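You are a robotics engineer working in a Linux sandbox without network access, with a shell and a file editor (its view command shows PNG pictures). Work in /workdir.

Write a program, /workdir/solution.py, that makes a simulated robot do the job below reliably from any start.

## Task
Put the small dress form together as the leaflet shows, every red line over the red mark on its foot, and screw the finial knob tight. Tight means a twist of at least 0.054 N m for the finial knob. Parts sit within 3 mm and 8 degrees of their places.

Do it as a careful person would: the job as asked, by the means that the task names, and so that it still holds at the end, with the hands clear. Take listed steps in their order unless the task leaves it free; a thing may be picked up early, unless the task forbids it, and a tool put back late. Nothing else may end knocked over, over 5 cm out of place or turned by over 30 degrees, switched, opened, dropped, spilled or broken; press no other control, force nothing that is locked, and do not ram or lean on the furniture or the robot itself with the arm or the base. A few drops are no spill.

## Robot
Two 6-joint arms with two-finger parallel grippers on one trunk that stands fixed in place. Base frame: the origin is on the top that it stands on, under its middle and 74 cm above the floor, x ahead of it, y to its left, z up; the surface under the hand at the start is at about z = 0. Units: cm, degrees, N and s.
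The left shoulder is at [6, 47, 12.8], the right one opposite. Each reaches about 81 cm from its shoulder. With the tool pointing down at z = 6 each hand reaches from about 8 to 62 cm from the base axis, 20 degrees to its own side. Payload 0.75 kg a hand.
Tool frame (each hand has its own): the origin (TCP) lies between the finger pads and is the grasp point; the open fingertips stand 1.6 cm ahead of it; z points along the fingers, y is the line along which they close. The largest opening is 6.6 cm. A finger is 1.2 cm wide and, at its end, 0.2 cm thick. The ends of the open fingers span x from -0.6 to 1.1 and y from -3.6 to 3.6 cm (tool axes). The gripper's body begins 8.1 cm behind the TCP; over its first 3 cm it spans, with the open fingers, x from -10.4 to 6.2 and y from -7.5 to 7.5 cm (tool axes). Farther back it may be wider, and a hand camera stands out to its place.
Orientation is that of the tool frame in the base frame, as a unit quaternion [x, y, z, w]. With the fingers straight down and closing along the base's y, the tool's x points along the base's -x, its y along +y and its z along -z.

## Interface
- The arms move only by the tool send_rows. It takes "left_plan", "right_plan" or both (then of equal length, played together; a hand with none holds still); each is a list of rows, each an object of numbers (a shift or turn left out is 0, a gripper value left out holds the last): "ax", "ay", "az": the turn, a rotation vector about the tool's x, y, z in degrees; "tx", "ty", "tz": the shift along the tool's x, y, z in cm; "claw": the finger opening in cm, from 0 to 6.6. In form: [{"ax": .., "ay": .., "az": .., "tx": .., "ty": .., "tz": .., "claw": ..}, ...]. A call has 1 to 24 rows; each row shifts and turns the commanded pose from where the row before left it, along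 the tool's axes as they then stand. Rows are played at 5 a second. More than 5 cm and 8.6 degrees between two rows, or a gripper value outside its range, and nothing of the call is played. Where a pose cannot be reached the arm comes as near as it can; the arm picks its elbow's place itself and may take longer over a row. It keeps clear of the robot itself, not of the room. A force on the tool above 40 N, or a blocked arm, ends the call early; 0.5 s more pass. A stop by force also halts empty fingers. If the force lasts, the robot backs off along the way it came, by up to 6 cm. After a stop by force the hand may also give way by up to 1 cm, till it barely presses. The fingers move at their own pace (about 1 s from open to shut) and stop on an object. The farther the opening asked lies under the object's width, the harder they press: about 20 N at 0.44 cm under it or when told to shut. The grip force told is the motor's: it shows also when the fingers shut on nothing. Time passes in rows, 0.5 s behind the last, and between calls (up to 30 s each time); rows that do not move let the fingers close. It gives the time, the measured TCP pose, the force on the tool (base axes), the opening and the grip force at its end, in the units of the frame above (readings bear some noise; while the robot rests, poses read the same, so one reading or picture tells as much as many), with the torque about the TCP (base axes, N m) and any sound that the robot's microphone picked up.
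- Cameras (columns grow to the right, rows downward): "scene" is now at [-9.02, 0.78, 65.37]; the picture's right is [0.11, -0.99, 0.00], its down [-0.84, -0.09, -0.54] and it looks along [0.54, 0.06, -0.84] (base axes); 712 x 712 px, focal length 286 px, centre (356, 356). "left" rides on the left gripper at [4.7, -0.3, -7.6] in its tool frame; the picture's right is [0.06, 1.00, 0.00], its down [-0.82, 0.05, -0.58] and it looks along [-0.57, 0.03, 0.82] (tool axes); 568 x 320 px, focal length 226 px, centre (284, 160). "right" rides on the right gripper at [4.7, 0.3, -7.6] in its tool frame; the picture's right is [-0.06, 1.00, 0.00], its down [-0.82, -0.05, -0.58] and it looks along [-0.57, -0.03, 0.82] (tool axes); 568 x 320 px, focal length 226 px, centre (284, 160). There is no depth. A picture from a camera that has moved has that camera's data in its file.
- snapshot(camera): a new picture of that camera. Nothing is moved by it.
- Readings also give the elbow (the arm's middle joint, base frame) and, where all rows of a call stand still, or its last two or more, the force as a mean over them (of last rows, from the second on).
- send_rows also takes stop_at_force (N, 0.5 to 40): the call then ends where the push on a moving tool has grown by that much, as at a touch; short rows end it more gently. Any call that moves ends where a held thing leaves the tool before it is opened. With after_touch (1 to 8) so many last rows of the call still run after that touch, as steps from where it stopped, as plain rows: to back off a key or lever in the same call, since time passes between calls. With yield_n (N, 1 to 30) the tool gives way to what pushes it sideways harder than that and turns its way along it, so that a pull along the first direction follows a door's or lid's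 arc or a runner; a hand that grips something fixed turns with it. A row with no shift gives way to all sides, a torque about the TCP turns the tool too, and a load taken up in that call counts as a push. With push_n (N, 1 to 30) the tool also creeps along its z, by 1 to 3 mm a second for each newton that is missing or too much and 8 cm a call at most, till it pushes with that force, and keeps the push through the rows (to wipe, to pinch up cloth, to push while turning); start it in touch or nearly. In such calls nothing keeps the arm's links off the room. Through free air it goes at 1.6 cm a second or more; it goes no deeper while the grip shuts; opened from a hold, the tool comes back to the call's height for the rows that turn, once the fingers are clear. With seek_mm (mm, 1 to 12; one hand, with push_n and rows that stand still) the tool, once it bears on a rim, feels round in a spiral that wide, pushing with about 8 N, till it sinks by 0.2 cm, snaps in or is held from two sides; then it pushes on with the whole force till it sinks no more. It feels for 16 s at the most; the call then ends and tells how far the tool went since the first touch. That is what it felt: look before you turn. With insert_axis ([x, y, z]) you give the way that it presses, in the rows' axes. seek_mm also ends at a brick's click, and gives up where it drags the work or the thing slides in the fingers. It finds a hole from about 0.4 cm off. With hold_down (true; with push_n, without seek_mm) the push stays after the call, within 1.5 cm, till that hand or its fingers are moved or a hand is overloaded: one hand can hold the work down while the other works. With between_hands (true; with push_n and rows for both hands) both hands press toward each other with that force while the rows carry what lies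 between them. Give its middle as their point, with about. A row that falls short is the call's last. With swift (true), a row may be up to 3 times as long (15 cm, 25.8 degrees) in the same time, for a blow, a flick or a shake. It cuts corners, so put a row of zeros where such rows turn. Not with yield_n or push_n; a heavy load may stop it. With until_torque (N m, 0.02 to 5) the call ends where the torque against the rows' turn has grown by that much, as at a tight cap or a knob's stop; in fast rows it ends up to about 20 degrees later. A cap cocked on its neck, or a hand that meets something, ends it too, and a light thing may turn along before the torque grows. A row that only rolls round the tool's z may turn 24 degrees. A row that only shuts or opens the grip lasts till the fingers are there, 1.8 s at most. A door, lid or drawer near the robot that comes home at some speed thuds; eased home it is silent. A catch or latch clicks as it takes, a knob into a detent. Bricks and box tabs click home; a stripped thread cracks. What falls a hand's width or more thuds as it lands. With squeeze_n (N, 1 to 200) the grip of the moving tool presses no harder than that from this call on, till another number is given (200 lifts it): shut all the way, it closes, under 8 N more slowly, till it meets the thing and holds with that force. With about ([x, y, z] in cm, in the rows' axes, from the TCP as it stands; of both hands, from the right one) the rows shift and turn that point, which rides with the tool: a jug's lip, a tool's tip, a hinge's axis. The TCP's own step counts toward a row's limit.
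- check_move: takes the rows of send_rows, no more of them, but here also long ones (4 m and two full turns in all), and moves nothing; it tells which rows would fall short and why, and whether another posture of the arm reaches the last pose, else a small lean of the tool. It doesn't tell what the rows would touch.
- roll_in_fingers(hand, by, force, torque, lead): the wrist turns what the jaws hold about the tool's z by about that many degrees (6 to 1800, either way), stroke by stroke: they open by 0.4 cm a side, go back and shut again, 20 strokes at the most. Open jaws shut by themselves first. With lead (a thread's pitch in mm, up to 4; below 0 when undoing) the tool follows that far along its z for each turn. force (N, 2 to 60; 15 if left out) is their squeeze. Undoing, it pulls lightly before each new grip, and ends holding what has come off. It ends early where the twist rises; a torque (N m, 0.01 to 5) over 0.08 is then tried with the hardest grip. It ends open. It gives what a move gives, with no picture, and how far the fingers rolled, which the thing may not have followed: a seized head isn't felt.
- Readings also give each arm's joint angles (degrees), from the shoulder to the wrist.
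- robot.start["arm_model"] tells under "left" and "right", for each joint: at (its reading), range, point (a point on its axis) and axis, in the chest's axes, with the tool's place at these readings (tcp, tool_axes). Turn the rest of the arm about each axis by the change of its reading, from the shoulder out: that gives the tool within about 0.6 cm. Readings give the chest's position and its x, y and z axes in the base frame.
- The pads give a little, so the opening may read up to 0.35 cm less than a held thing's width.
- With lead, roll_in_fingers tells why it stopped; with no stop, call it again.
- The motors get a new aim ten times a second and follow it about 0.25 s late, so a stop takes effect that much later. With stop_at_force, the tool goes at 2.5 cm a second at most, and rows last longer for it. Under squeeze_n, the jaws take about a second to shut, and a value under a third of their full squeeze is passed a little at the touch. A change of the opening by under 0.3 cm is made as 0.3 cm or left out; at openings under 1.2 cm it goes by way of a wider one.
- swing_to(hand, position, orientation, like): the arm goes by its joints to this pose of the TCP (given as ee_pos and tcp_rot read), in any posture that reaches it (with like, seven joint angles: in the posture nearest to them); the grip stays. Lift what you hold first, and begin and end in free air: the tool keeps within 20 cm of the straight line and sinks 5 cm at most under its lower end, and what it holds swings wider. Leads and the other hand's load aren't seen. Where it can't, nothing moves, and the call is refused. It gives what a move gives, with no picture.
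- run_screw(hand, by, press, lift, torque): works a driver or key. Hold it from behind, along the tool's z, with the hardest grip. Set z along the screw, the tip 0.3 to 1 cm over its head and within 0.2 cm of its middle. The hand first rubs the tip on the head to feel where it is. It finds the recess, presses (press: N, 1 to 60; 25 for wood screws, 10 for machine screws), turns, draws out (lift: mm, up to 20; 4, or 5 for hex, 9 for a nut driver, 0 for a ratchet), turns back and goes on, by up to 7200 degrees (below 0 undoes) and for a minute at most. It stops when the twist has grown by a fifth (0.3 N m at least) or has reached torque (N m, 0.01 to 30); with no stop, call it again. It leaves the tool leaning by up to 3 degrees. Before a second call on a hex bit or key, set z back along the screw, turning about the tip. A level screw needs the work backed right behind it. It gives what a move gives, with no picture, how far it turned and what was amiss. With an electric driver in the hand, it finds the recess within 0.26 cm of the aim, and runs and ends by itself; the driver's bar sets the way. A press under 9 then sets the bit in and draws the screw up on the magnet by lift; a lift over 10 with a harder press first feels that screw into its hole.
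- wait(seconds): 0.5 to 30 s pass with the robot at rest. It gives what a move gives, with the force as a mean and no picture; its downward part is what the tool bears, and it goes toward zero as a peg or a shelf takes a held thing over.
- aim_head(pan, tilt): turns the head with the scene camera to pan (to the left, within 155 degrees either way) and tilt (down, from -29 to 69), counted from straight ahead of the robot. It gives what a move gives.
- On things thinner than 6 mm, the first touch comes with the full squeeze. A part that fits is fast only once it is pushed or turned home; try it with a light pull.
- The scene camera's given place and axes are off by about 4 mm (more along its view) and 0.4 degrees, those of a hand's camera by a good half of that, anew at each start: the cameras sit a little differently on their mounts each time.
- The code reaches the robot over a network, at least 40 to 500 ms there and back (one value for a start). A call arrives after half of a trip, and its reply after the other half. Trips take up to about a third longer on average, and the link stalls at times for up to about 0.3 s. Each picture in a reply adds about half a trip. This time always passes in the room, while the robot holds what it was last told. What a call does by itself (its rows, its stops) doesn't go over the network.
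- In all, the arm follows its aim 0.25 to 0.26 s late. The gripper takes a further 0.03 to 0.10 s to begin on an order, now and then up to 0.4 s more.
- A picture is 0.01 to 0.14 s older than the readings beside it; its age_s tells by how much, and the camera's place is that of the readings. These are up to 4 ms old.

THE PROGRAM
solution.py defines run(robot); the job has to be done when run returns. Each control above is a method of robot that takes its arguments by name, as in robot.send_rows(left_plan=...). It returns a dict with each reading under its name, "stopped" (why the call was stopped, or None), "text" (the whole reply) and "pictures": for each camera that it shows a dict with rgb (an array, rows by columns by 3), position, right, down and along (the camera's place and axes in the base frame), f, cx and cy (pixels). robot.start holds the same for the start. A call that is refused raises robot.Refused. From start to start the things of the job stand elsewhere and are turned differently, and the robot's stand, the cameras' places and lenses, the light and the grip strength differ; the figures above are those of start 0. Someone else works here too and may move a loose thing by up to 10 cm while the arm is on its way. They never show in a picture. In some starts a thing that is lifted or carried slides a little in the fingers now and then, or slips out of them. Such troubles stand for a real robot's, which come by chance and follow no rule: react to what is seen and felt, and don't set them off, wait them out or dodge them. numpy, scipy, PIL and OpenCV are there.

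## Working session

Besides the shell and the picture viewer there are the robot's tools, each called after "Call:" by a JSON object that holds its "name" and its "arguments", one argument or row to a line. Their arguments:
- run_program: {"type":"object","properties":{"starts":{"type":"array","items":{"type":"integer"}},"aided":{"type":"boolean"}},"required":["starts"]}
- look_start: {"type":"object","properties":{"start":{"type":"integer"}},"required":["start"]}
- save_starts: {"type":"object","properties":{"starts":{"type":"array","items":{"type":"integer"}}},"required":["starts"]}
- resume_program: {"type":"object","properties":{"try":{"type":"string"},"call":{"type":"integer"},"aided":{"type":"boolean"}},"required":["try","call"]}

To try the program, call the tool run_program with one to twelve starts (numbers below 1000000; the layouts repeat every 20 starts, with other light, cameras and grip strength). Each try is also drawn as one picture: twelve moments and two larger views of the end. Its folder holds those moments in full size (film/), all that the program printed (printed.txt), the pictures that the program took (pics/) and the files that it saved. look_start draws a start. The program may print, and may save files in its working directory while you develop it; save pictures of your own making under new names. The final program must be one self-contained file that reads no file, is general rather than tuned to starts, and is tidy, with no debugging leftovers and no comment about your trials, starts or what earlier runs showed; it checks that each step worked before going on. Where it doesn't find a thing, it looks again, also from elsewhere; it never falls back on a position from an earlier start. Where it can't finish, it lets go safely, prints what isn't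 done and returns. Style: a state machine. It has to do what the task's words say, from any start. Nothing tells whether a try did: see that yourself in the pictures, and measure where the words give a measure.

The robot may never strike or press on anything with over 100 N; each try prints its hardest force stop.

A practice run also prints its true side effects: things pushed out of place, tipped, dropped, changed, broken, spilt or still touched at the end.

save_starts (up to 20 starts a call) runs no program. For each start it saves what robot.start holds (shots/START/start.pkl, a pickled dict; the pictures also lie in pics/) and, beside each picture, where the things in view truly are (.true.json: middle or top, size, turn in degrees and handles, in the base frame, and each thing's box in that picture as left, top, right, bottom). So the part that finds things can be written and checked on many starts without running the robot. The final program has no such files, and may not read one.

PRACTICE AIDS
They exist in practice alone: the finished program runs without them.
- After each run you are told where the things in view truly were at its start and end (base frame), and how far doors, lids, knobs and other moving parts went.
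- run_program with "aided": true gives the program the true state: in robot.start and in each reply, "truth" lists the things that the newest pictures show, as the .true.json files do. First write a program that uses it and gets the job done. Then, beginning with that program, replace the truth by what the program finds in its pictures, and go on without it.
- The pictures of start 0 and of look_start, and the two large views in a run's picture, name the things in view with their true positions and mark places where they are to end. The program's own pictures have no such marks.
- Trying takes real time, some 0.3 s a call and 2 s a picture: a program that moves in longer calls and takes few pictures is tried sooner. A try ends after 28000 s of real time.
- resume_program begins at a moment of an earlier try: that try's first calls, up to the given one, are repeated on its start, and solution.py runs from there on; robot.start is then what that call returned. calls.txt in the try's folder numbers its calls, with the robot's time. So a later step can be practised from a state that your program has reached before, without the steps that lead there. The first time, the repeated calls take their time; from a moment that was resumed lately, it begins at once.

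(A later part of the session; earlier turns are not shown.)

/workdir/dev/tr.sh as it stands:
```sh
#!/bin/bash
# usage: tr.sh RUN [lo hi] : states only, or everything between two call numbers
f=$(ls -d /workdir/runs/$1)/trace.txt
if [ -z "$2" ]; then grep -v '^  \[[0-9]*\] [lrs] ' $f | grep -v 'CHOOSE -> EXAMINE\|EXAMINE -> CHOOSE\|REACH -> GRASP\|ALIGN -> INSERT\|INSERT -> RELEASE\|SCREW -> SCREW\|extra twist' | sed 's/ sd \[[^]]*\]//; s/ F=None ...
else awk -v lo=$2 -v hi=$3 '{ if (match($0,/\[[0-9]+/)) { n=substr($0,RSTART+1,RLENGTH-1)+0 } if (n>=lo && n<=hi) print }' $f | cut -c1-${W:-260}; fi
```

```bash
cd /workdir && ls && wc -l src/*.py && cat build.sh && ls runs | tail -20 && W=200 dev/tr.sh 026_start301 | tail -40
```

```text
build.sh
dev
pics
runs
shots
solution.py
src
start0
    99 src/a_geometry.py
   184 src/b_shape.py
   208 src/c_view.py
    78 src/d_kinematics.py
   112 src/e_belief.py
   234 src/f_parts.py
   185 src/g_arm.py
   349 src/h_rig.py
   237 src/i_search.py
   262 src/k_plans.py
   772 src/m_job.py
  2720 total
#!/bin/bash
# usage: build.sh [extra dev files]
cd /workdir
python - "$@" <<'P'
import glob,sys
parts=[open(f).read().strip('\n') for f in sorted(glob.glob('src/[a-z]_*.py'))+sys.argv[1:]]
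open('solution.py','w').write('\n\n\n'.join(parts)+'\n')
P
python -c "import ast;ast.parse(open('solution.py').read())"
023_start251
023_start252
024_start244
024_start253
024_start254
024_start255
024_start257
024_start258
024_start259
024_start272
025_start262
025_start263
025_start265
025_start266
025_start276
025_start278
026_start301
026_start307
026_start309
026_start312
[188 361s] GRASP -> ALIGN hem cage w=5.07 inhand [ 0.01 -0.01  0.04]
[208 389s] RELEASE -> CHOOSE hem cage astray [ 0.01  0.01  0.01  0.2   0.04 -0.61] true [31.0, -16.1, 7.0] yaw 22.0 tilt 0
[208 389s] CHOOSE -> REACH hip right way=0 fits=True from [ 46.57 -31.18] tilt 0 to [ 31.17 -15.88] tilt 0 hand tilt 0/0
[219 413s] GRASP -> ALIGN hip w=1.12 inhand [-0.11  0.01 -0.2 ]
[224 426s]   DROPPED hip from z=18
ALIGN: practice drop
[226 429s] RECOVER -> CHECK_FORM 
[239 459s] CHECK_FORM -> SURVEY 
[241 465s] SURVEY -> SWEEP 
[241 465s]   LANDED hip [54.2, -19.8, 3.2] tilt 13 yaw -123.0
[257 502s] SWEEP -> CHOOSE  cpu 1.1
  [260] close-up nothing
[260 514s] CHOOSE -> SURVEY 
[262 519s] SURVEY -> SWEEP 
[280 560s] SWEEP -> CHOOSE  cpu 1.2
  [283] close-up nothing
[283 571s] CHOOSE -> SURVEY 
[285 577s] SURVEY -> SWEEP 
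[303 617s] SWEEP -> CHOOSE  cpu 1.2
  [306] close-up nothing
[306 628s] CHOOSE -> SURVEY 
[308 634s] SURVEY -> SWEEP 
[326 674s] SWEEP -> CHOOSE  cpu 1.1
  [329] close-up nothing
[329 685s] CHOOSE -> SURVEY 
[331 691s] SURVEY -> SWEEP 
[349 731s] SWEEP -> CHOOSE  cpu 1.1
  [353] close-up nothing
[353 744s] CHOOSE -> SURVEY 
[356 751s] SURVEY -> SWEEP 
[374 791s] SWEEP -> CHOOSE  cpu 1.2
  [377] close-up nothing
[377 803s] CHOOSE -> SURVEY 
[379 808s] SURVEY -> SWEEP 
[397 849s] SWEEP -> CHECK_FORM  cpu 1.2
[407 877s] CHECK_FORM -> SURVEY 
SURVEY: not found: hip
[407 877s] SURVEY -> LEAVE 
[408 882s] LEAVE -> DONE 
Not done: these parts are not fitted or not tight: hip, waist, bust, shoulder, neck, knob
```

```bash
cd /workdir && cat src/a_geometry.py src/b_shape.py src/c_view.py
```

```text
import itertools
from dataclasses import dataclass
from enum import Enum
from functools import cached_property

import cv2
import numpy as np
from scipy.interpolate import PchipInterpolator
from scipy.sparse.csgraph import dijkstra
from scipy.spatial.distance import cdist
from scipy.spatial.transform import Rotation

# ----------------------------------------------------------------------------
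# Rigid poses (4 x 4 matrices, cm and degrees)
# ----------------------------------------------------------------------------

UP = np.array([0.0, 0.0, 1.0])


def pose(rot=None, pos=(0.0, 0.0, 0.0)):
    out = np.eye(4)
    if rot is not None:
        out[:3, :3] = rot
    out[:3, 3] = pos
    return out


def shift(x=0.0, y=0.0, z=0.0):
    return pose(pos=(x, y, z))


def turn(axis, degrees):
    """The pose that turns about the x, y or z axis (0, 1 or 2)."""
    c, s = np.cos(np.radians(degrees)), np.sin(np.radians(degrees))
    i, j = (axis + 1) % 3, (axis + 2) % 3
    out = np.eye(4)
    out[i, i], out[i, j], out[j, i], out[j, j] = c, -s, s, c
    return out


def inverse(T):
    return pose(T[:3, :3].T, -T[:3, :3].T @ T[:3, 3])


def carry(T, points):
    return np.asarray(points) @ T[:3, :3].T + T[:3, 3]


def nudged(T, step):
    """T shifted by step[:3] and turned about its origin by step[3:] (outer axes)."""
    rot = cv2.Rodrigues(np.radians(np.asarray(step[3:], float)))[0]
    return pose(rot @ T[:3, :3], T[:3, 3] + step[:3])


def offset(T, ref):
    """The step that nudges ref into T."""
    rot = Rotation.from_matrix(T[:3, :3] @ ref[:3, :3].T)
    return np.r_[T[:3, 3] - ref[:3, 3], rot.as_rotvec(degrees=True)]


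def norm(v):
    return np.linalg.norm(v, axis=-1)


def unit(v):
    return v / np.maximum(norm(v), 1e-9)[..., None]


def wrap(degrees, period=360.0):
    return (degrees + period / 2) % period - period / 2


def bearing(v):
    return float(np.degrees(np.arctan2(v[1], v[0])))


def tilt_of(T):
    return float(np.degrees(np.arccos(np.clip(T[2, 2], -1, 1))))


def yaw_of(T):
    return bearing((T[0, 0] + T[1, 1], T[1, 0] - T[0, 1]))


def levelled(T):
    return shift(*T[:3, 3]) @ turn(2, yaw_of(T))


def spread(cm, degrees):
    """A pose covariance from standard deviations (one number or three of each)."""
    return np.diag(np.r_[np.broadcast_to(cm, 3), np.broadcast_to(degrees, 3)] ** 2.0)


def lever(arm):
    """Maps a pose step to the step of a point at arm from the origin."""
    out = np.eye(6)
    out[:3, 3:] = np.radians(np.cross(np.eye(3), arm).T)
    return out


# ----------------------------------------------------------------------------
# Shapes: surfaces, edges and painted lines that a camera can be matched to
# ----------------------------------------------------------------------------

OUTLINE, CREASE, DARK_LINE, RED_LINE, LIGHT_LINE = range(5)
ANGLES = np.radians(np.arange(0, 360, 5.0))
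LAYER = 0.05


def ring(radius, z):
    return np.stack([radius * np.cos(ANGLES), radius * np.sin(ANGLES), z + 0 * ANGLES], -1)


def between(a, b, count):
    """Evenly spread points that keep off both ends."""
    t = (np.arange(count)[:, None] + 0.5) / count
    return np.asarray(a) * (1 - t) + np.asarray(b) * t


class Shape:
    """A body round its z axis, which stands on z = 0 and faces -y."""

    def __init__(self, height):
        self.height = height
        self.pairs = np.zeros((0, 4, 3))  # neighbours on the surface: point, normal, point, normal
        self.lines = np.zeros((0, 3, 3))  # point, tangent, surface normal (0 for a wire)
        self.line_kinds = np.zeros(0, int)
        self.radii = np.zeros((int(np.ceil(height / LAYER)), len(ANGLES)))
        self.layers = (np.arange(len(self.radii)) + 0.5) * LAYER

    def add_pairs(self, p1, n1, p2, n2):
        new = np.stack(np.broadcast_arrays(p1, n1, p2, n2), -2).reshape(-1, 4, 3)
        self.pairs = np.concatenate([self.pairs, new])

    def add_line(self, points, normals, kind):
        tangents = unit(np.gradient(points, axis=0))
        new = np.stack(np.broadcast_arrays(points, tangents, normals), -2)
        self.lines = np.concatenate([self.lines, new])
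        self.line_kinds = np.r_[self.line_kinds, [kind] * len(new)]

    def add_solid(self, *runs):
        """Runs of rings from the bottom up. Each is smooth, with an edge where two meet."""
        runs = [np.array(run) for run in runs]
        below = -UP
        for run in runs:
            around = np.roll(run, -1, 1) - np.roll(run, 1, 1)
            normals = unit(np.cross(around, np.gradient(run, axis=0)))
            self.add_pairs(run[0], below, run[0], normals[0])
            self.add_pairs(run[:-1], normals[:-1], run[1:], normals[1:])
            self.add_pairs(run[1:-1], normals[1:-1],
                           np.roll(run, 1, 1)[1:-1], np.roll(normals, 1, 1)[1:-1])
            below = normals[-1]
        self.add_pairs(runs[-1][-1], below, runs[-1][-1], UP)
        rings = np.concatenate(runs)
        radii = [np.interp(ANGLES, np.arctan2(r[:, 1], r[:, 0]), norm(r[:, :2]), period=2 * np.pi)
                 for r in rings]
        layered = [np.interp(self.layers, rings[:, 0, 2], column, 0, 0) for column in np.transpose(radii)]
        self.radii = np.maximum(self.radii, np.transpose(layered))

    def add_lathe(self, *runs):
        """Runs of (radius, z), turned round the axis."""
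        solid = []
        for run in map(np.array, runs):
            legs = [np.linspace(a, b, 2 + int(norm(b - a) / 0.25), endpoint=False) for a, b in zip(run, run[1:])]
            solid.append([ring(r, z) for r, z in np.concatenate([*legs, run[-1:]])])
        self.add_solid(*solid)

    def add_peg(self, half, z0, z1, chamfer):
        inner, z = half - chamfer, z1 - chamfer
        for quarter in range(4):
            rot = turn(2, 90 * quarter)[:3, :3]
            side, beside, slope = rot[:, 0], rot[:, 1], unit(rot[:, 0] + UP)
            for a, b, n1, n2 in (((half, half, z0), (half, half, z), side, beside),
                                 ((half, -half, z0), (half, half, z0), UP, side),
                                 ((half, -half, z), (half, half, z), side, slope),
                                 ((inner, -inner, z1), (inner, inner, z1), slope, UP)):
                points = between(a, b, 6) @ rot.T
                self.add_pairs(points, n1, points, n2)
        within = (self.layers > z0) & (self.layers < z1)
        halves = half - np.maximum(self.layers[within, None] - z, 0)
        self.radii[within] = halves / np.maximum(abs(np.cos(ANGLES)), abs(np.sin(ANGLES)))

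    def add_socket(self, half, z, facing):
        """The rim of a square hole in the level face at z that looks up (1) or down (-1)."""
        for quarter in range(4):
            rot = turn(2, 90 * quarter)[:3, :3]
            points = between((half, -half, z), (half, half, z), 8) @ rot.T
            self.add_pairs(points, facing * UP, points, unit(facing * UP - 0.1 * rot[:, 0]))

    def depth(self, points):
        """How far points lie inside, measured toward the axis; negative outside."""
        layer = np.floor(points[..., 2] / LAYER).astype(int)
        sector = np.rint(np.arctan2(points[..., 1], points[..., 0]) / ANGLES[1]).astype(int)
        radius = self.radii[np.clip(layer, 0, len(self.radii) - 1), sector % len(ANGLES)]
        ends = np.minimum(points[..., 2], self.height - points[..., 2])
        return np.minimum(radius - np.hypot(points[..., 0], points[..., 1]), ends)

    @cached_property
    def skin(self):
        """Points all over the surface, about 1 cm apart."""
        points = np.concatenate([self.pairs[:, 0], self.lines[:, 0]])
        return points[np.unique(np.floor(points) @ (1, 64, 4096), return_index=True)[1]]

    @cached_property
    def hoops(self):
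        """Level cuts through the solid body, from the bottom up."""
        solid = np.flatnonzero(self.radii[:, 0])
        layers = np.linspace(solid[0], solid[-1], 2 + len(solid) // 7).astype(int)
        return np.array([ring(self.radii[k], self.layers[k])[::3] for k in layers])

    def resting(self, tilt):
        """The pose in which it lies tilted on z = 0, its middle over the origin."""
        place = turn(0, tilt) @ shift(z=-self.height / 2)
        return shift(z=-carry(place, np.r_[self.pairs[:, 0], self.lines[:, 0]])[:, 2].min()) @ place

    @cached_property
    def centre_heights(self):
        """How high its centre of mass is when it lies tilted about x, for each whole degree."""
        centre = UP * np.average(self.layers, weights=(self.radii ** 2).sum(1))
        return np.array([carry(self.resting(tilt), centre)[2] for tilt in range(360)])

    @cached_property
    def rests(self):
        """The tilts about x at which it stays lying, upright first."""
        lowest = np.min([np.roll(self.centre_heights, k) for k in range(-8, 9)], axis=0)
        return np.flatnonzero(self.centre_heights <= lowest)

    @cached_property
    def tipping(self):
        """The least tilt about x at which it falls over."""
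        return min((np.diff(heights) < 0).argmax() for heights in (self.centre_heights, self.centre_heights[::-1]))

    @cached_property
    def drums(self):
        """Upright elliptic drums (half axes, bottom, top) that enclose the body."""
        points = np.concatenate([self.pairs[:, 0], self.lines[:, 0]])
        cuts = np.linspace(0, self.height, 2 + int(self.height / 1.2))
        bands = [(points[abs(points[:, 2] - (low + high) / 2) <= (high - low) / 2 + 1e-6], low, high)
                 for low, high in zip(cuts, cuts[1:])]
        return np.array([(*np.maximum(abs(band[:, :2]).max(0), 0.85), low, high)
                         for band, low, high in bands])

    def distance(self, points):
        """Roughly how far points (own frame) are from the body."""
        a, b, low, high = self.drums.T
        x, y, z = points[..., :1], points[..., 1:2], points[..., 2:]
        radial = np.hypot(x, y) * (1 - 1 / np.maximum(np.hypot(x / a, y / b), 1e-6))
        axial = np.maximum(low - z, z - high)
        outside = np.hypot(np.maximum(radial, 0), np.maximum(axial, 0))
        return (outside + np.minimum(np.maximum(radial, axial), 0)).min(-1)

    def hides(self, points, eye):
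        """Which points (own frame) lie behind the body as seen from eye."""
        reach = np.hypot(self.radii.max(), self.height / 2)
        rays = unit(eye - points)
        to_middle = UP * self.height / 2 - points
        middle = (to_middle * rays).sum(1)
        half_chord = np.sqrt(np.maximum(reach ** 2 - norm(to_middle) ** 2 + middle ** 2, 0))
        near, far = np.maximum(middle - half_chord, 0.15), middle + half_chord
        test = (half_chord > 0) & (far > near)
        steps = np.linspace(near[test], far[test], 32).T
        hidden = np.zeros(len(points), bool)
        marched = points[test, None] + steps[..., None] * rays[test, None]
        hidden[test] = (self.depth(marched) > 0.04).any(1)
        return hidden

    def edges(self, eye):
        """Edge points that face eye: points, normals of their planes of sight, kinds."""
        p1, n1, p2, n2 = self.pairs.transpose(1, 0, 2)
        f1, f2 = ((eye - p1) * n1).sum(1), ((eye - p2) * n2).sum(1)
        rim = f1 * f2 < 0
        t = (f1[rim] / (f1[rim] - f2[rim]))[:, None]
        rim_points = p1[rim] * (1 - t) + p2[rim] * t
        rim_normals = unit(n1[rim] * (1 - t) + n2[rim] * t)
        fold = (f1 > 0) & (f2 > 0) & (p1 == p2).all(1)
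        points, tangents, normals = self.lines.transpose(1, 0, 2)
        seen = (unit(eye - points) * normals).sum(1) >= 0.3 * norm(normals)
        inner = np.concatenate([p1[fold], points[seen]])
        along = np.concatenate([np.cross(n1[fold], n2[fold]), tangents[seen]])
        kinds = np.r_[[OUTLINE] * rim.sum(), [CREASE] * fold.sum(), self.line_kinds[seen]]
        return (np.concatenate([rim_points, inner]),
                np.concatenate([rim_normals, unit(np.cross(along, eye - inner))]), kinds.astype(int))

# ----------------------------------------------------------------------------
# Matching a shape to a picture
# ----------------------------------------------------------------------------

STEP = 0.5  # pixels between the samples across an edge
PIXEL_NOISE = 0.6
BOARD_COLOUR = np.array([62.0, 80.0, 96.0])
BLUE = 0.17  # the least blueness of the board


def sample(image, spots):
    flat = np.ascontiguousarray(spots.reshape(len(spots), -1, 2), np.float32)
    values = cv2.remap(image, flat, None, cv2.INTER_LINEAR, borderMode=cv2.BORDER_REPLICATE)
    return values.reshape(spots.shape[:-1] + image.shape[2:])


def blueness(tone):
    return tone[..., 2] - tone[..., 0]


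def redness(tone):
    """How much redder a tone is than cloth, wood or steel of the same warmth."""
    return tone[..., 0] - tone[..., 1] + 0.38 * blueness(tone)


def ramp(values, low, high):
    return np.clip((values - low) / (high - low), 0, 1)


@dataclass
class Marks:
    """Edge points of a shape as a camera should see them (camera frame)."""
    points: np.ndarray
    planes: np.ndarray
    kinds: np.ndarray

    def __getitem__(self, keep):
        return Marks(self.points[keep], self.planes[keep], self.kinds[keep])

    @property
    def across(self):
        return unit(self.planes[:, :2])


@dataclass
class Fit:
    pose: np.ndarray  # of the shape, in the camera frame
    information: np.ndarray  # what the picture alone tells about that pose
    pull: np.ndarray  # the gradient that goes with the information
    marks: Marks
    support: np.ndarray  # from 0 to 1 for each mark

    def share(self, *kinds):
        chosen = np.isin(self.marks.kinds, kinds or (OUTLINE, DARK_LINE, RED_LINE, LIGHT_LINE))
        return self.support[chosen].sum() / (chosen.sum() + 3)

    @property
    def red_mark(self):
        """Above 0 where the red mark shows as it should, below 0 where it is missed."""
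        return float(np.clip((self.support[self.marks.kinds == RED_LINE] - 0.2).sum() / 10, -0.2, 0.3))


def colour_gains(rgb):
    """Gains that give the work board the same colour in every camera."""
    smooth = cv2.blur(rgb.astype(np.float32), (5, 5)) + 1
    ratio = smooth[..., 2] / smooth[..., 0]
    board = (ratio > 1.2) & (smooth[..., 2] > 50)
    if board.mean() < 0.005:
        return np.ones(3, np.float32)
    return (BOARD_COLOUR / np.median(smooth[board], axis=0)).astype(np.float32)


class View:
    def __init__(self, picture, gains):
        self.light = cv2.GaussianBlur((picture["rgb"].astype(np.float32) * gains) ** 2, (0, 0), 0.6)
        self.rgb = np.sqrt(self.light)
        self.focal = picture["f"]
        self.middle = np.array([picture["cx"], picture["cy"]]) - 0.5
        axes = np.array([picture["right"], picture["down"], picture["along"]]).T
        self.told = pose(Rotation.from_matrix(axes).as_matrix(), picture["position"])
        self.tone = np.log(self.rgb + 25)
        self.covered = np.zeros(self.rgb.shape[:2], np.uint8)

    def project(self, points):
        return points[..., :2] / np.maximum(points[..., 2:], 0.5) * self.focal + self.middle

    def ground(self, camera, spots, height):
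        """Where the rays through these pixels meet a level plane."""
        rays = np.concatenate([(spots - self.middle) / self.focal, np.ones_like(spots[..., :1])], -1) @ camera[:3, :3].T
        return camera[:3, 3] + rays * (height - camera[2, 3]) / np.minimum(rays[..., 2:], -1e-3)

    def shows(self, points):
        spots = np.rint(self.project(points)).astype(int)
        limit = np.array(self.covered.shape[::-1]) - 4
        inside = ((spots > 2) & (spots < limit)).all(-1) & (points[..., 2] > 2)
        spots = np.clip(spots, 0, limit)
        return inside & (self.covered[spots[..., 1], spots[..., 0]] == 0)

    def cover(self, spots, rim):
        """Rules out the convex region round these pixels, and a rim beyond."""
        hull = cv2.convexHull(np.rint(spots).astype(np.int32))
        cv2.fillConvexPoly(self.covered, hull, 1)
        cv2.polylines(self.covered, [hull], True, 1, 2 * rim)

    def marks(self, shape, place, others=(), gap=2.5):
        """The visible edge points of shape at place; others are (shape, place) that may hide it."""
        points, planes, kinds = shape.edges(inverse(place)[:3, 3])
        marks = Marks(carry(place, points), planes @ place[:3, :3].T, kinds)
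        marks = marks[self.shows(marks.points)]
        cells = np.floor(self.project(marks.points) / gap) @ (8, 8192) + marks.kinds
        marks = marks[np.unique(cells, return_index=True)[1]]
        for body, where in [(shape, place), *others]:
            back = inverse(where)
            marks = marks[~body.hides(carry(back, marks.points), back[:3, 3])]
        return marks

    def peaks(self, marks, reach):
        """Places and strengths of the edges and lines that lie across each mark."""
        pad = 7
        count = 2 * int(reach / STEP) + 3
        steps = (np.arange(count + 2 * pad) - (count - 1) / 2 - pad) * STEP
        across = marks.across
        spots = self.project(marks.points)[:, None] + steps[:, None] * across[:, None]
        along = (across @ [[0, 1], [-1, 0]])[:, None]
        light = sum(sample(self.light, spots + k * along) for k in (-1, 0, 1)) / 3
        tone = np.log(np.sqrt(light) + 25)

        def at(values, k):
            return values[:, pad + k:pad + k + count]

        shape = norm(at(light, 2) - at(light, -2))
        strength = np.minimum(1.5 * norm(at(tone, 2) - at(tone, -2)), norm(at(tone, 5) - at(tone, -5)))
        on_board = blueness(at(tone, -5)) > BLUE
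        strength[on_board & (marks.kinds == OUTLINE)[:, None]] *= 0.3
        for kind, values, side, gain in ((DARK_LINE, -tone.mean(2), 4, 1.5),
                                         (RED_LINE, tone[..., 0] - tone[..., 1], 7, 1.5),
                                         (LIGHT_LINE, tone[..., :2].mean(2), 5, 2.0)):
            rows = marks.kinds == kind
            values = values[rows]
            core = (at(values, -1) + at(values, 0) + at(values, 1)) / 3
            shape[rows] = core - (at(values, -side) + at(values, side)) / 2
            strength[rows] = gain * (core - np.maximum(at(values, -side), at(values, side)))
        strength[~(blueness(at(tone, 6) + at(tone, -6)) > 2 * BLUE)
                 & (marks.kinds == LIGHT_LINE)[:, None]] = 0
        left, mid, right = shape[:, :-2], shape[:, 1:-1], shape[:, 2:]
        top = (mid > left) & (mid >= right)
        finer = 0.5 * (left - right) / np.minimum(left - 2 * mid + right, -1e-6)
        places = steps[pad + 1:-pad - 1] + STEP * np.where(top, finer, 0)
        strength = np.maximum(strength[:, 1:-1], 0) ** 2
        return places, top * strength / (strength + 0.08 ** 2)

    def slopes(self, marks, origin):
        """How far each mark moves across its edge for a pose step of the shape at origin."""
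        scale = self.focal / marks.points[:, 2] / norm(marks.planes[:, :2])
        push = marks.planes * scale[:, None]
        return np.c_[push, np.radians(np.cross(marks.points - origin, push))]

    def best_guess(self, marks, place, covariance, rng):
        """The step within covariance that brings the marks nearest to edges."""
        slopes = self.slopes(marks, place[:3, 3])
        doubt = np.sqrt(((slopes @ covariance) * slopes).sum(1))
        reach = float(np.clip(2.5 * np.quantile(doubt, 0.8), 3, 40))
        places, strengths = self.peaks(marks, reach)
        root = np.linalg.cholesky(covariance + 1e-9 * np.eye(6))
        slopes = slopes @ root
        draws = rng.normal(size=(600, 6)) * rng.uniform(0.2, 1.3, (600, 1))
        draws[0] = 0
        columns = np.arange(len(slopes))
        for blur in np.geomspace(max(reach / 6, 1), 0.8, 4):
            width = 2 * int(3 * blur / STEP) + 1
            bell = np.exp(-0.5 * ((np.arange(width) - width // 2) * STEP / blur) ** 2)
            score = np.zeros_like(strengths)
            padded = np.pad(strengths, ((0, 0), (width // 2, width // 2)))
            for k in range(width):
                np.maximum(score, bell[k] * padded[:, k:k + score.shape[1]], out=score)
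            score[:, [0, -1]] = 0
            cells = np.rint(draws @ slopes.T / STEP).astype(int) + score.shape[1] // 2
            total = score[columns, np.clip(cells, 0, score.shape[1] - 1)].sum(1)
            best = draws[np.argsort((draws ** 2).sum(1) - total)[:20]]
            local = np.linalg.inv(np.eye(6) + slopes.T @ slopes / len(slopes) / (0.6 * blur) ** 2)
            draws = np.repeat(best, 20, 0) + rng.normal(size=(400, 6)) @ np.linalg.cholesky(local).T
            draws[::20] = best
        return root @ best[0]

    def fit(self, shape, expected, covariance, others=()):
        """Fits shape near the expected pose. Gives None where too little of it is in view."""
        marks = self.marks(shape, expected, others, gap=4)
        if len(marks.kinds) < 12:
            return None
        place = nudged(expected, self.best_guess(marks, expected, covariance, np.random.default_rng(0)))
        prior = np.linalg.inv(covariance + 1e-9 * np.eye(6))
        for widths in ((2.5, 2.0, 1.5, 1.2), (1.2, 1.0, 0.8, 0.8)):
            marks = self.marks(shape, place, others)
            if len(marks.kinds) < 12:
                return None
            places, strengths = self.peaks(marks, 2.5 * widths[0])
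            slopes = self.slopes(marks, place[:3, 3])
            rows, step, start = np.arange(len(slopes)), np.zeros(6), offset(place, expected)
            for width in widths:
                misses = places - (slopes @ step)[:, None]
                weights = strengths * np.exp(-0.5 * (misses / width) ** 2)
                chosen = weights.argmax(1)
                support = weights[rows, chosen]
                weighted = slopes.T * support / PIXEL_NOISE ** 2
                information, pull = weighted @ slopes, weighted @ places[rows, chosen]
                step = np.linalg.solve(information + prior, pull - prior @ start)
            place = nudged(place, step)
        return Fit(place, information, pull - information @ step, marks, support)
```

```bash
cd /workdir && cat src/d_kinematics.py src/e_belief.py src/f_parts.py
```

```text
# ----------------------------------------------------------------------------
# Arm kinematics. Joints: waist, shoulder, elbow, forearm roll, wrist pitch, wrist roll
# ----------------------------------------------------------------------------

SIDES = ("left", "right")
SHOULDERS = {"left": np.array([6.0, 47.0, 12.8]), "right": np.array([6.0, -47.0, 12.8])}
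UPPER_ARM, FOREARM, HAND = 30.594, 30.0, 19.97
JOINT_AXES = (2, 1, 1, 2, 1, 2)
LINKS = (0.0, UPPER_ARM, FOREARM, 0.0, 0.0, HAND)
# Narrower than the joints' ranges: the arm stays bent and the wrist off its singularity.
JOINT_MIN = np.array([-150.0, -45.0, 24.0, -150.0, 12.0, -168.0])
JOINT_MAX = np.array([150.0, 77.0, 155.0, 150.0, 120.0, 168.0])


def turns(axis, degrees):
    """A stack of turns about one axis."""
    c, s = np.cos(np.radians(degrees)), np.sin(np.radians(degrees))
    i, j = (axis + 1) % 3, (axis + 2) % 3
    out = np.zeros(np.shape(degrees) + (4, 4))
    out[..., axis, axis] = out[..., 3, 3] = 1
    out[..., i, i], out[..., i, j], out[..., j, i], out[..., j, j] = c, -s, s, c
    return out


def link_frames(side, joints):
    """The frame at the far end of each link; the last is the tool's. Takes stacks, too."""
    frames, frame = [], shift(*SHOULDERS[side])
    for k, (axis, length) in enumerate(zip(JOINT_AXES, LINKS)):
        frame = frame @ turns(axis, joints[..., k]) @ shift(z=length)
        frames.append(frame)
    return frames


def tool_at(side, joints):
    return link_frames(side, joints)[-1]


def joints_for(side, tool):
    """Joint angles, elbow up, for tool poses. Out of reach the arm is stretched."""
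    wrist = tool[..., :3, 3] - HAND * tool[..., :3, 2] - SHOULDERS[side]
    span = norm(wrist)
    waist = np.degrees(np.arctan2(wrist[..., 1], wrist[..., 0]))
    lean = np.degrees(np.arctan2(norm(wrist[..., :2]), wrist[..., 2]))

    def corner(near, far):
        return np.degrees(np.arccos(np.clip((near ** 2 + span ** 2 - far ** 2) / (2 * near * span), -1, 1)))

    shoulder, forearm = lean - corner(UPPER_ARM, FOREARM), lean + corner(FOREARM, UPPER_ARM)
    rest = turns(1, -forearm) @ turns(2, -waist) @ tool
    return np.stack([waist, shoulder, forearm - shoulder,
                     np.degrees(np.arctan2(rest[..., 1, 2], rest[..., 0, 2])),
                     np.degrees(np.arccos(np.clip(rest[..., 2, 2], -1, 1))),
                     np.degrees(np.arctan2(rest[..., 2, 1], -rest[..., 2, 0]))], -1)


def joint_margin(joints):
    return np.minimum(joints - JOINT_MIN, JOINT_MAX - joints).min(-1)


def jacobian(side, joints):
    """Maps joint steps to the tool's pose step."""
    frames = link_frames(side, joints)
    pivots = [SHOULDERS[side]] + [frame[:3, 3] for frame in frames[:-1]]
    axes = np.array([frame[:3, axis] for frame, axis in zip(frames, JOINT_AXES)])
    return np.r_[np.radians(np.cross(axes, frames[-1][:3, 3] - pivots)).T, axes.T]


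def leverage(side, joints):
    """The levers (cm) by which the arm's weight turns each joint."""
    frames = link_frames(side, joints + np.r_[np.zeros((1, 6)), np.eye(6)])
    elbow, wrist, tool = (frames[k][:, 2, 3] for k in (1, 2, 5))
    heights = 0.31 * elbow + 0.52 * wrist + 0.17 * tool
    return np.degrees(heights[0] - heights[1:])


def pointing(azimuth, tilt):
    """A tool that leans from straight down toward azimuth, its camera trailing."""
    return turn(2, azimuth) @ turn(1, 180 - tilt)
# ----------------------------------------------------------------------------
# One Kalman filter over the arms' calibration, the cameras and all things
# ----------------------------------------------------------------------------

JOINT_PLAY = np.array([0.05, 0.07, 0.07, 0.35, 0.15, 0.2])


def axes_of(T):
    return np.kron(np.eye(2), T[:3, :3])


class Belief:
    """Named frames, each relative to the base or to a parent frame.

    The frames "left" and "right" are the tools. They follow from the joint readings,
    the arm's stand, the joints' constant errors and their play.
    """

    def __init__(self):
        self.slots, self.values, self.parents, self.joints = {}, {}, {}, {}
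        self.covariance = np.zeros((0, 0))
        for side in SIDES:
            self.reset(side + " stand", shift(*SHOULDERS[side]), spread(0.5, 0.7))
            self.reset(side + " errors", np.zeros(6), 2.0 ** 2 * np.eye(6))
            self.reset(side + " play", np.zeros(6), np.diag(JOINT_PLAY ** 2))

    def reset(self, name, value, covariance, parent=None):
        if name not in self.slots:
            self.slots[name] = slice(len(self.covariance), len(self.covariance) + 6)
            self.covariance = np.pad(self.covariance, (0, 6))
        slot = self.slots[name]
        self.covariance[slot] = self.covariance[:, slot] = 0
        self.covariance[slot, slot] = covariance
        self.values[name], self.parents[name] = value, parent

    def loosen(self, name, covariance):
        self.covariance[self.slots[name], self.slots[name]] += covariance

    def attach(self, name, parent):
        """Lets a frame ride on another parent from now on, where it is."""
        self.values[name], rows = self.relation(name, parent)
        change = np.eye(len(self.covariance))
        change[self.slots[name]] = rows
        self.covariance = change @ self.covariance @ change.T
        self.parents[name] = parent

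    def read_joints(self, side, joints):
        """Takes a reading. The farther the arm has gone, the less is known of its play."""
        kept = np.exp(-abs(joints - self.joints.get(side, joints)).sum() / 20)
        slot = self.slots[side + " play"]
        self.covariance[slot] *= kept
        self.covariance[:, slot] *= kept
        self.covariance[slot, slot] += (1 - kept ** 2) * np.diag(JOINT_PLAY ** 2)
        self.values[side + " play"] *= kept
        self.joints[side] = joints

    def stand(self, side):
        return self.values[side + " stand"] @ shift(*-SHOULDERS[side])

    def errors(self, side):
        return self.values[side + " errors"] + self.values[side + " play"]

    def locate(self, name):
        """A frame's pose in the base frame, and how it changes with the state."""
        rows = np.zeros((6, len(self.covariance)))
        if name is None:
            return np.eye(4), rows
        if name in SIDES:
            stand, joints = self.stand(name), self.joints[name] + self.errors(name)
            place = stand @ tool_at(name, joints)
            rows[:, self.slots[name + " stand"]] = lever(place[:3, 3] - carry(stand, SHOULDERS[name]))
            for part in (" errors", " play"):
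                rows[:, self.slots[name + part]] = axes_of(stand) @ jacobian(name, joints)
            return place, rows
        base, base_rows = self.locate(self.parents[name])
        place = base @ self.values[name]
        rows[:, self.slots[name]] = axes_of(base)
        return place, rows + lever(place[:3, 3] - base[:3, 3]) @ base_rows

    def relation(self, name, reference):
        place, rows = self.locate(name)
        base, base_rows = self.locate(reference)
        rows = rows - lever(place[:3, 3] - base[:3, 3]) @ base_rows
        return inverse(base) @ place, axes_of(base).T @ rows

    def place(self, name, reference=None):
        return self.relation(name, reference)[0]

    def expect(self, name, reference):
        """A frame's pose relative to another, with its covariance."""
        place, rows = self.relation(name, reference)
        return place, rows @ self.covariance @ rows.T

    def absorb(self, name, camera, fit, floor):
        """Takes in what a camera has measured of a frame, but no finer than floor."""
        soften = np.linalg.inv(np.eye(6) + fit.information @ floor)
        self.update(name, camera, fit.pose, soften @ fit.information, soften @ fit.pull)

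    def insist(self, name, reference, place, covariance):
        """Takes in that a frame is at about this pose, as contact demands."""
        self.update(name, reference, place, np.linalg.inv(covariance), np.zeros(6))

    def update(self, name, reference, place, information, pull):
        expected, rows = self.relation(name, reference)
        shared = self.covariance @ rows.T
        gain = shared @ np.linalg.inv(np.eye(6) + information @ rows @ shared)
        self.covariance -= gain @ information @ shared.T
        self.covariance = (self.covariance + self.covariance.T) / 2
        step = gain @ (pull + information @ offset(place, expected))
        for other, slot in self.slots.items():
            value = self.values[other]
            self.values[other] = nudged(value, step[slot]) if value.ndim == 2 else value + step[slot]
# ----------------------------------------------------------------------------
# The kit, the work board and the gripper
# ----------------------------------------------------------------------------

PEG_HALF, PEG_HEIGHT, CHAMFER, SOCKET_HALF = 0.6, 1.2, 0.15, 0.64
BOARD_SIZE, GRID = np.array([80.0, 32.0, 0.9]), 5
FINGERTIP = np.array([0.37, 0.0, 1.6])  # midway between the fingers' end edges
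LEAFLET_CORNERS = np.array([(-21, 0), (21, 0), (21, 30.5), (-21, 30.5)])
LEAFLET_LEAN = 30
FULL_OPENING = 6.6
ROUND = 24
FROM_ABOVE, FROM_FRONT, FROM_BELOW, FROM_BEHIND = 0, 90, 180, 270  # turns about a part's x axis

# Cuts through the torso: height, half width, depth in front, depth behind, swell of the bust.
TORSO = np.array([
    (0.0, 4.15, 2.54, 2.75, 0.00), (0.7, 4.27, 2.65, 2.88, 0.00), (1.4, 4.29, 2.65, 2.90, 0.00),
    (2.1, 4.27, 2.63, 2.88, 0.00), (3.0, 4.17, 2.58, 2.81, 0.00), (4.0, 3.96, 2.46, 2.65, 0.00),
    (4.8, 3.79, 2.42, 2.55, 0.00), (5.6, 3.46, 2.29, 2.33, 0.00), (6.5, 3.16, 2.16, 2.11, 0.00),
    (7.4, 2.96, 2.06, 1.95, 0.00), (8.2, 3.09, 2.18, 2.04, 0.02), (9.0, 3.24, 2.34, 2.11, 0.16),
    (9.7, 3.38, 2.53, 2.19, 0.39), (10.3, 3.47, 2.66, 2.26, 0.60), (10.9, 3.56, 2.65, 2.34, 0.64),
    (11.6, 3.67, 2.49, 2.36, 0.42), (12.1, 3.89, 2.43, 2.35, 0.21), (12.6, 4.09, 2.31, 2.27, 0.04),
    (13.1, 4.26, 2.11, 2.15, 0.00), (13.5, 4.26, 1.96, 2.05, 0.00), (13.9, 3.78, 1.77, 1.88, 0.00),
    (14.3, 3.08, 1.59, 1.68, 0.00), (14.7, 2.24, 1.44, 1.49, 0.00), (15.0, 1.28, 1.34, 1.32, 0.00)])
TORSO_CUT = PchipInterpolator(TORSO[:, 0], TORSO[:, 1:].T, axis=1)


def section_shape(low, high):
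    def surface(angle, z):
        width, front, back, swell = TORSO_CUT(low + z)
        x, y = np.cos(angle), np.sin(angle)
        front = front + swell * np.exp(-((abs(x) - 0.42) / 0.35) ** 2)
        return np.stack(np.broadcast_arrays(width * x, np.where(y < 0, front, back) * y, z), -1)

    height = high - low
    shape = Shape(height + PEG_HEIGHT)
    shape.add_solid(surface(ANGLES, np.linspace(0, height, 25)[:, None]))
    shape.add_peg(PEG_HALF, height, shape.height, CHAMFER)
    shape.add_socket(SOCKET_HALF, 0, -1)
    z = np.linspace(0.2, height - 0.2, 16)
    for degrees in (-90, -120, -60, 0, 60, 120, 180):
        angle = np.radians(degrees)
        points = surface(angle, z)
        normals = unit(np.cross(surface(angle + 0.01, z) - points, surface(angle, z + 0.01) - points))
        shape.add_line(points + 0.02 * normals, normals, RED_LINE if degrees == -90 else DARK_LINE)
    return shape


def foot_shape():
    shape = Shape(2.8)
    dome = [(5.53, 0.99), (3.6, 1.35), (2.6, 1.51), (0.9, 1.6)]
    shape.add_lathe([(5.56, 0), (5.6, 0.7), dome[0]], dome)
    shape.add_peg(PEG_HALF, 1.6, 2.8, CHAMFER)
    for x in (-0.15, 0, 0.15):
        shape.add_line(between((x, -2.2, 1.63), (x, -5.2, 1.21), 12), UP, CREASE if x else RED_LINE)
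    return shape


def column_shape():
    shape = Shape(7.8)
    shape.add_lathe([(1.59, 0), (1.61, 1.0), (1.08, 1.85), (0.95, 2.46), (0.95, 4.37), (1.29, 5.0), (1.3, 5.6)])
    shape.add_peg(PEG_HALF, 5.6, 7.8, CHAMFER)
    shape.add_socket(SOCKET_HALF, 0, -1)
    return shape


def cage_shape():
    shape = Shape(4.2)
    shape.add_solid([ring(1, z) * (4.05, 2.58, 1) for z in np.linspace(3.21, 4.19, 5)])
    shape.add_socket(SOCKET_HALF, 4.19, 1)
    shape.add_socket(SOCKET_HALF, 3.21, -1)
    shape.add_line(ring(1, 0.08) * (4.41, 2.9, 1), 0 * UP, DARK_LINE)
    for angle in np.radians(np.arange(0, 360, 36)):
        way = np.array([np.cos(angle), np.sin(angle), 1])
        shape.add_line(between(way * (4.38, 2.88, 0.3), way * (3.81, 2.34, 3.2), 6), 0 * UP, DARK_LINE)
    return shape


def neck_shape():
    shape = Shape(3.2)
    shape.add_lathe([(1.34, 0), (1.22, 2.0)], [(1.3, 2.0), (1.3, 2.2)])
    shape.add_lathe([(0.28, 2.2), (0.28, 3.1), (0.18, 3.2)])
    shape.add_socket(SOCKET_HALF, 0, -1)
    return shape


def knob_shape():
    shape = Shape(2.57)
    shape.add_lathe([(1.19, 0), (1.3, 0.14), (1.32, 1.1), (1.24, 1.38)], [(1.24, 1.38), (0.58, 1.71)],
                    [(0.58, 1.71), (0.66, 1.99), (0.62, 2.13), (0.24, 2.48), (0.02, 2.57)])
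    return shape


def beyond_board(points):
    """How far points (board frame) lie outside the board's outline."""
    return (abs(points[..., :2]) - BOARD_SIZE[:2] / 2).max(-1)


def board_shape():
    shape = Shape(BOARD_SIZE[2])
    top = shape.height
    for x in range(-39, 37, GRID):
        shape.add_line(between((x, -15, top), (x, 15, top), 45), UP, LIGHT_LINE)
    for y in range(-15, 16, GRID):
        shape.add_line(between((-39, y, top), (39, y, top), 117), UP, LIGHT_LINE)
    return shape


def leaflet_shape():
    """The frames of its panels, and its edges. It leans back from its bottom edge."""
    shape = Shape(LAYER)

    def add(a, b, kind):
        points = between((a[0], 0, a[1]), (b[0], 0, b[1]), int(norm(np.subtract(a, b))))
        shape.add_line(carry(turn(0, -LEAFLET_LEAN), points), 0 * UP, kind)

    for z in (0.85, 9.6, 18.45, 27.4):
        add((-20, z), (20, z), DARK_LINE)
    for x, low, high in ((-20, 1, 27), (-10, 1, 27), (0, 10, 27), (5, 1, 9), (10, 10, 27), (20, 1, 27)):
        add((x, low), (x, high), DARK_LINE)
    for a, b in zip(LEAFLET_CORNERS, np.roll(LEAFLET_CORNERS, 1, 0)):
        add(a, b, CREASE)
    return shape


def finger_corners(opening, sign):
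    """Along one finger's outline: outer root, outer tip, both inner tips, inner root."""
    corners = np.array([(1.62, 1.77, -2.1), (0.86, 0.16, 1.6), (0.86, 0.0, 1.6),
                        (-0.12, 0.0, 1.6), (-1.78, 0.47, -3.1)])
    return (corners + (0, opening / 2, 0)) * (1, sign, 1)


def fingers_shape(opening):
    shape = Shape(LAYER)
    for sign in (1, -1):
        corners = finger_corners(opening, sign)
        for k, count in ((0, 16), (2, 6), (3, 16)):
            shape.add_line(between(corners[k], corners[k + 1], count)[::-sign], 0 * UP, OUTLINE)
    return shape


def hand_balls(opening):
    """Balls (x, y, z, radius) that enclose the gripper, in the tool frame."""
    finger = [(0.37, 0.1, 1.15, 0.48), (0.35, 0.45, 0.2, 0.9), (0.25, 0.9, -1.5, 1.5),
              (0.1, 1.3, -3.5, 2.3), (0.1, 1.6, -6.0, 3.1)]
    balls = [(x, sign * (opening / 2 + y), z, r) for x, y, z, r in finger for sign in (1, -1)]
    balls += [(0, y, -10.0, 3.3) for y in (-5.2, -2.6, 0, 2.6, 5.2)]
    balls += [(4.9, 0, -8.0, 2.0), (-8.0, 0, -11.0, 3.8), (-4.0, 0, -12.5, 2.8),
              (0, 0, -14.5, 3.6), (0, 0, -18.5, 4.0)]
    return np.array(balls)


@dataclass
class Pinch:
    """A place on a part's axis where the fingers can take it."""
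    height: float
    width: float
    depth: float  # how far the fingertips go past it when they come straight at it
    sides: int  # at how many turns of the hand
    most_tilt: int  # from straight
    way: int = FROM_ABOVE
    across: float = FINGERTIP[0]  # where it lies along the tool's x
    cost: float = 0.0


@dataclass
class Part:
    name: str
    shape: Shape
    colour: tuple
    pinches: list
    carrier: str  # the part whose peg or stud it goes on
    seat: float  # the height of its underside on that part
    symmetry: int = 1  # how many turns about its axis fit alike
    sink: float = PEG_HEIGHT  # how far it goes down over the peg
    mouth: float = 0.0  # the height of its socket's mouth

    @cached_property
    def radius(self):
        return float(norm(self.shape.skin[:, :2]).max())

    @cached_property
    def middle(self):
        return UP * self.shape.height / 2

    @cached_property
    def postures(self):
        """The poses in which it may lie over the origin, as far as they look different."""
        rounded = self.symmetry >= 4 or self.name == "foot"
        rests = [tilt for tilt in self.shape.rests if tilt <= 180 or not rounded]
        return [turn(2, yaw) @ self.shape.resting(tilt) for tilt in rests
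                for yaw in range(0, 1 if rounded and tilt % 180 == 0 else 360, 15)]

    def spins(self, place):
        """The turns about its axis that only its peg, socket or red mark tell apart."""
        if self.name == "foot":
            return range(0, 360, 15)
        if self.name == "column" or self.name == "neck" and tilt_of(place) > 45:
            return range(0, 90, 18)
        return range(0, 360 // self.symmetry, 180)


def make_kit():
    def peg(base):
        return Pinch(base + PEG_HEIGHT / 2, 2 * PEG_HALF, 0.35, 4, 60)

    def end_to_end(length, depth):
        return [Pinch(length / 2, length, depth, 2, 45, way) for way in (FROM_FRONT, FROM_BEHIND)]

    def section(name, low, high, carrier, seat):
        height = high - low
        body = Pinch(0.7, TORSO_CUT([low, low + 1.5])[1:3].sum(0).max(), 0.8, 2, 45, FROM_BELOW)
        ends = end_to_end(height + PEG_HEIGHT, 0.15) if name == "shoulder" else end_to_end(height, -0.85)
        return Part(name, section_shape(low, high), (132, 125, 103), [peg(height), body, *ends], carrier, seat)

    black, wood, grey, brown = (58, 58, 56), (122, 100, 69), (94, 91, 80), (76, 57, 42)
    shaft = Pinch(3.4, 1.9, 0.8, ROUND, 135, cost=2)
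    cage = [Pinch(3.7, 5.16, 0.45, 2, 45), Pinch(0.1, 5.9, 1.0, 2, 30, FROM_BELOW), *end_to_end(4.2, -1.4)]
    parts = [Part("foot", foot_shape(), black, [peg(1.6)], "board", BOARD_SIZE[2]),
             Part("column", column_shape(), wood, [Pinch(6.6, 2 * PEG_HALF, 0.55, 4, 60), shaft], "foot", 1.6, 4),
             Part("hem cage", cage_shape(), black, cage, "column", 2.4, 2, 2.2, 3.2),
             section("hip", 0.0, 4.0, "column", 6.6),
             section("waist", 4.0, 7.4, "hip", 4.0),
             section("bust", 7.4, 11.6, "waist", 3.4),
             section("shoulder", 11.6, 15.0, "bust", 4.2),
             Part("neck", neck_shape(), grey, [Pinch(1.3, 2.55, 0.8, ROUND, 180)], "shoulder", 3.4, 4),
             Part("knob", knob_shape(), brown, [Pinch(1.0, 2.64, 0.7, ROUND, 180, across=0)],
                  "neck", 2.26, ROUND, 0.94)]
    return {part.name: part for part in parts}


KIT = make_kit()
ORDER = list(KIT)
SECTIONS = ("hip", "waist", "bust", "shoulder")
BOARD, LEAFLET = board_shape(), leaflet_shape()
```

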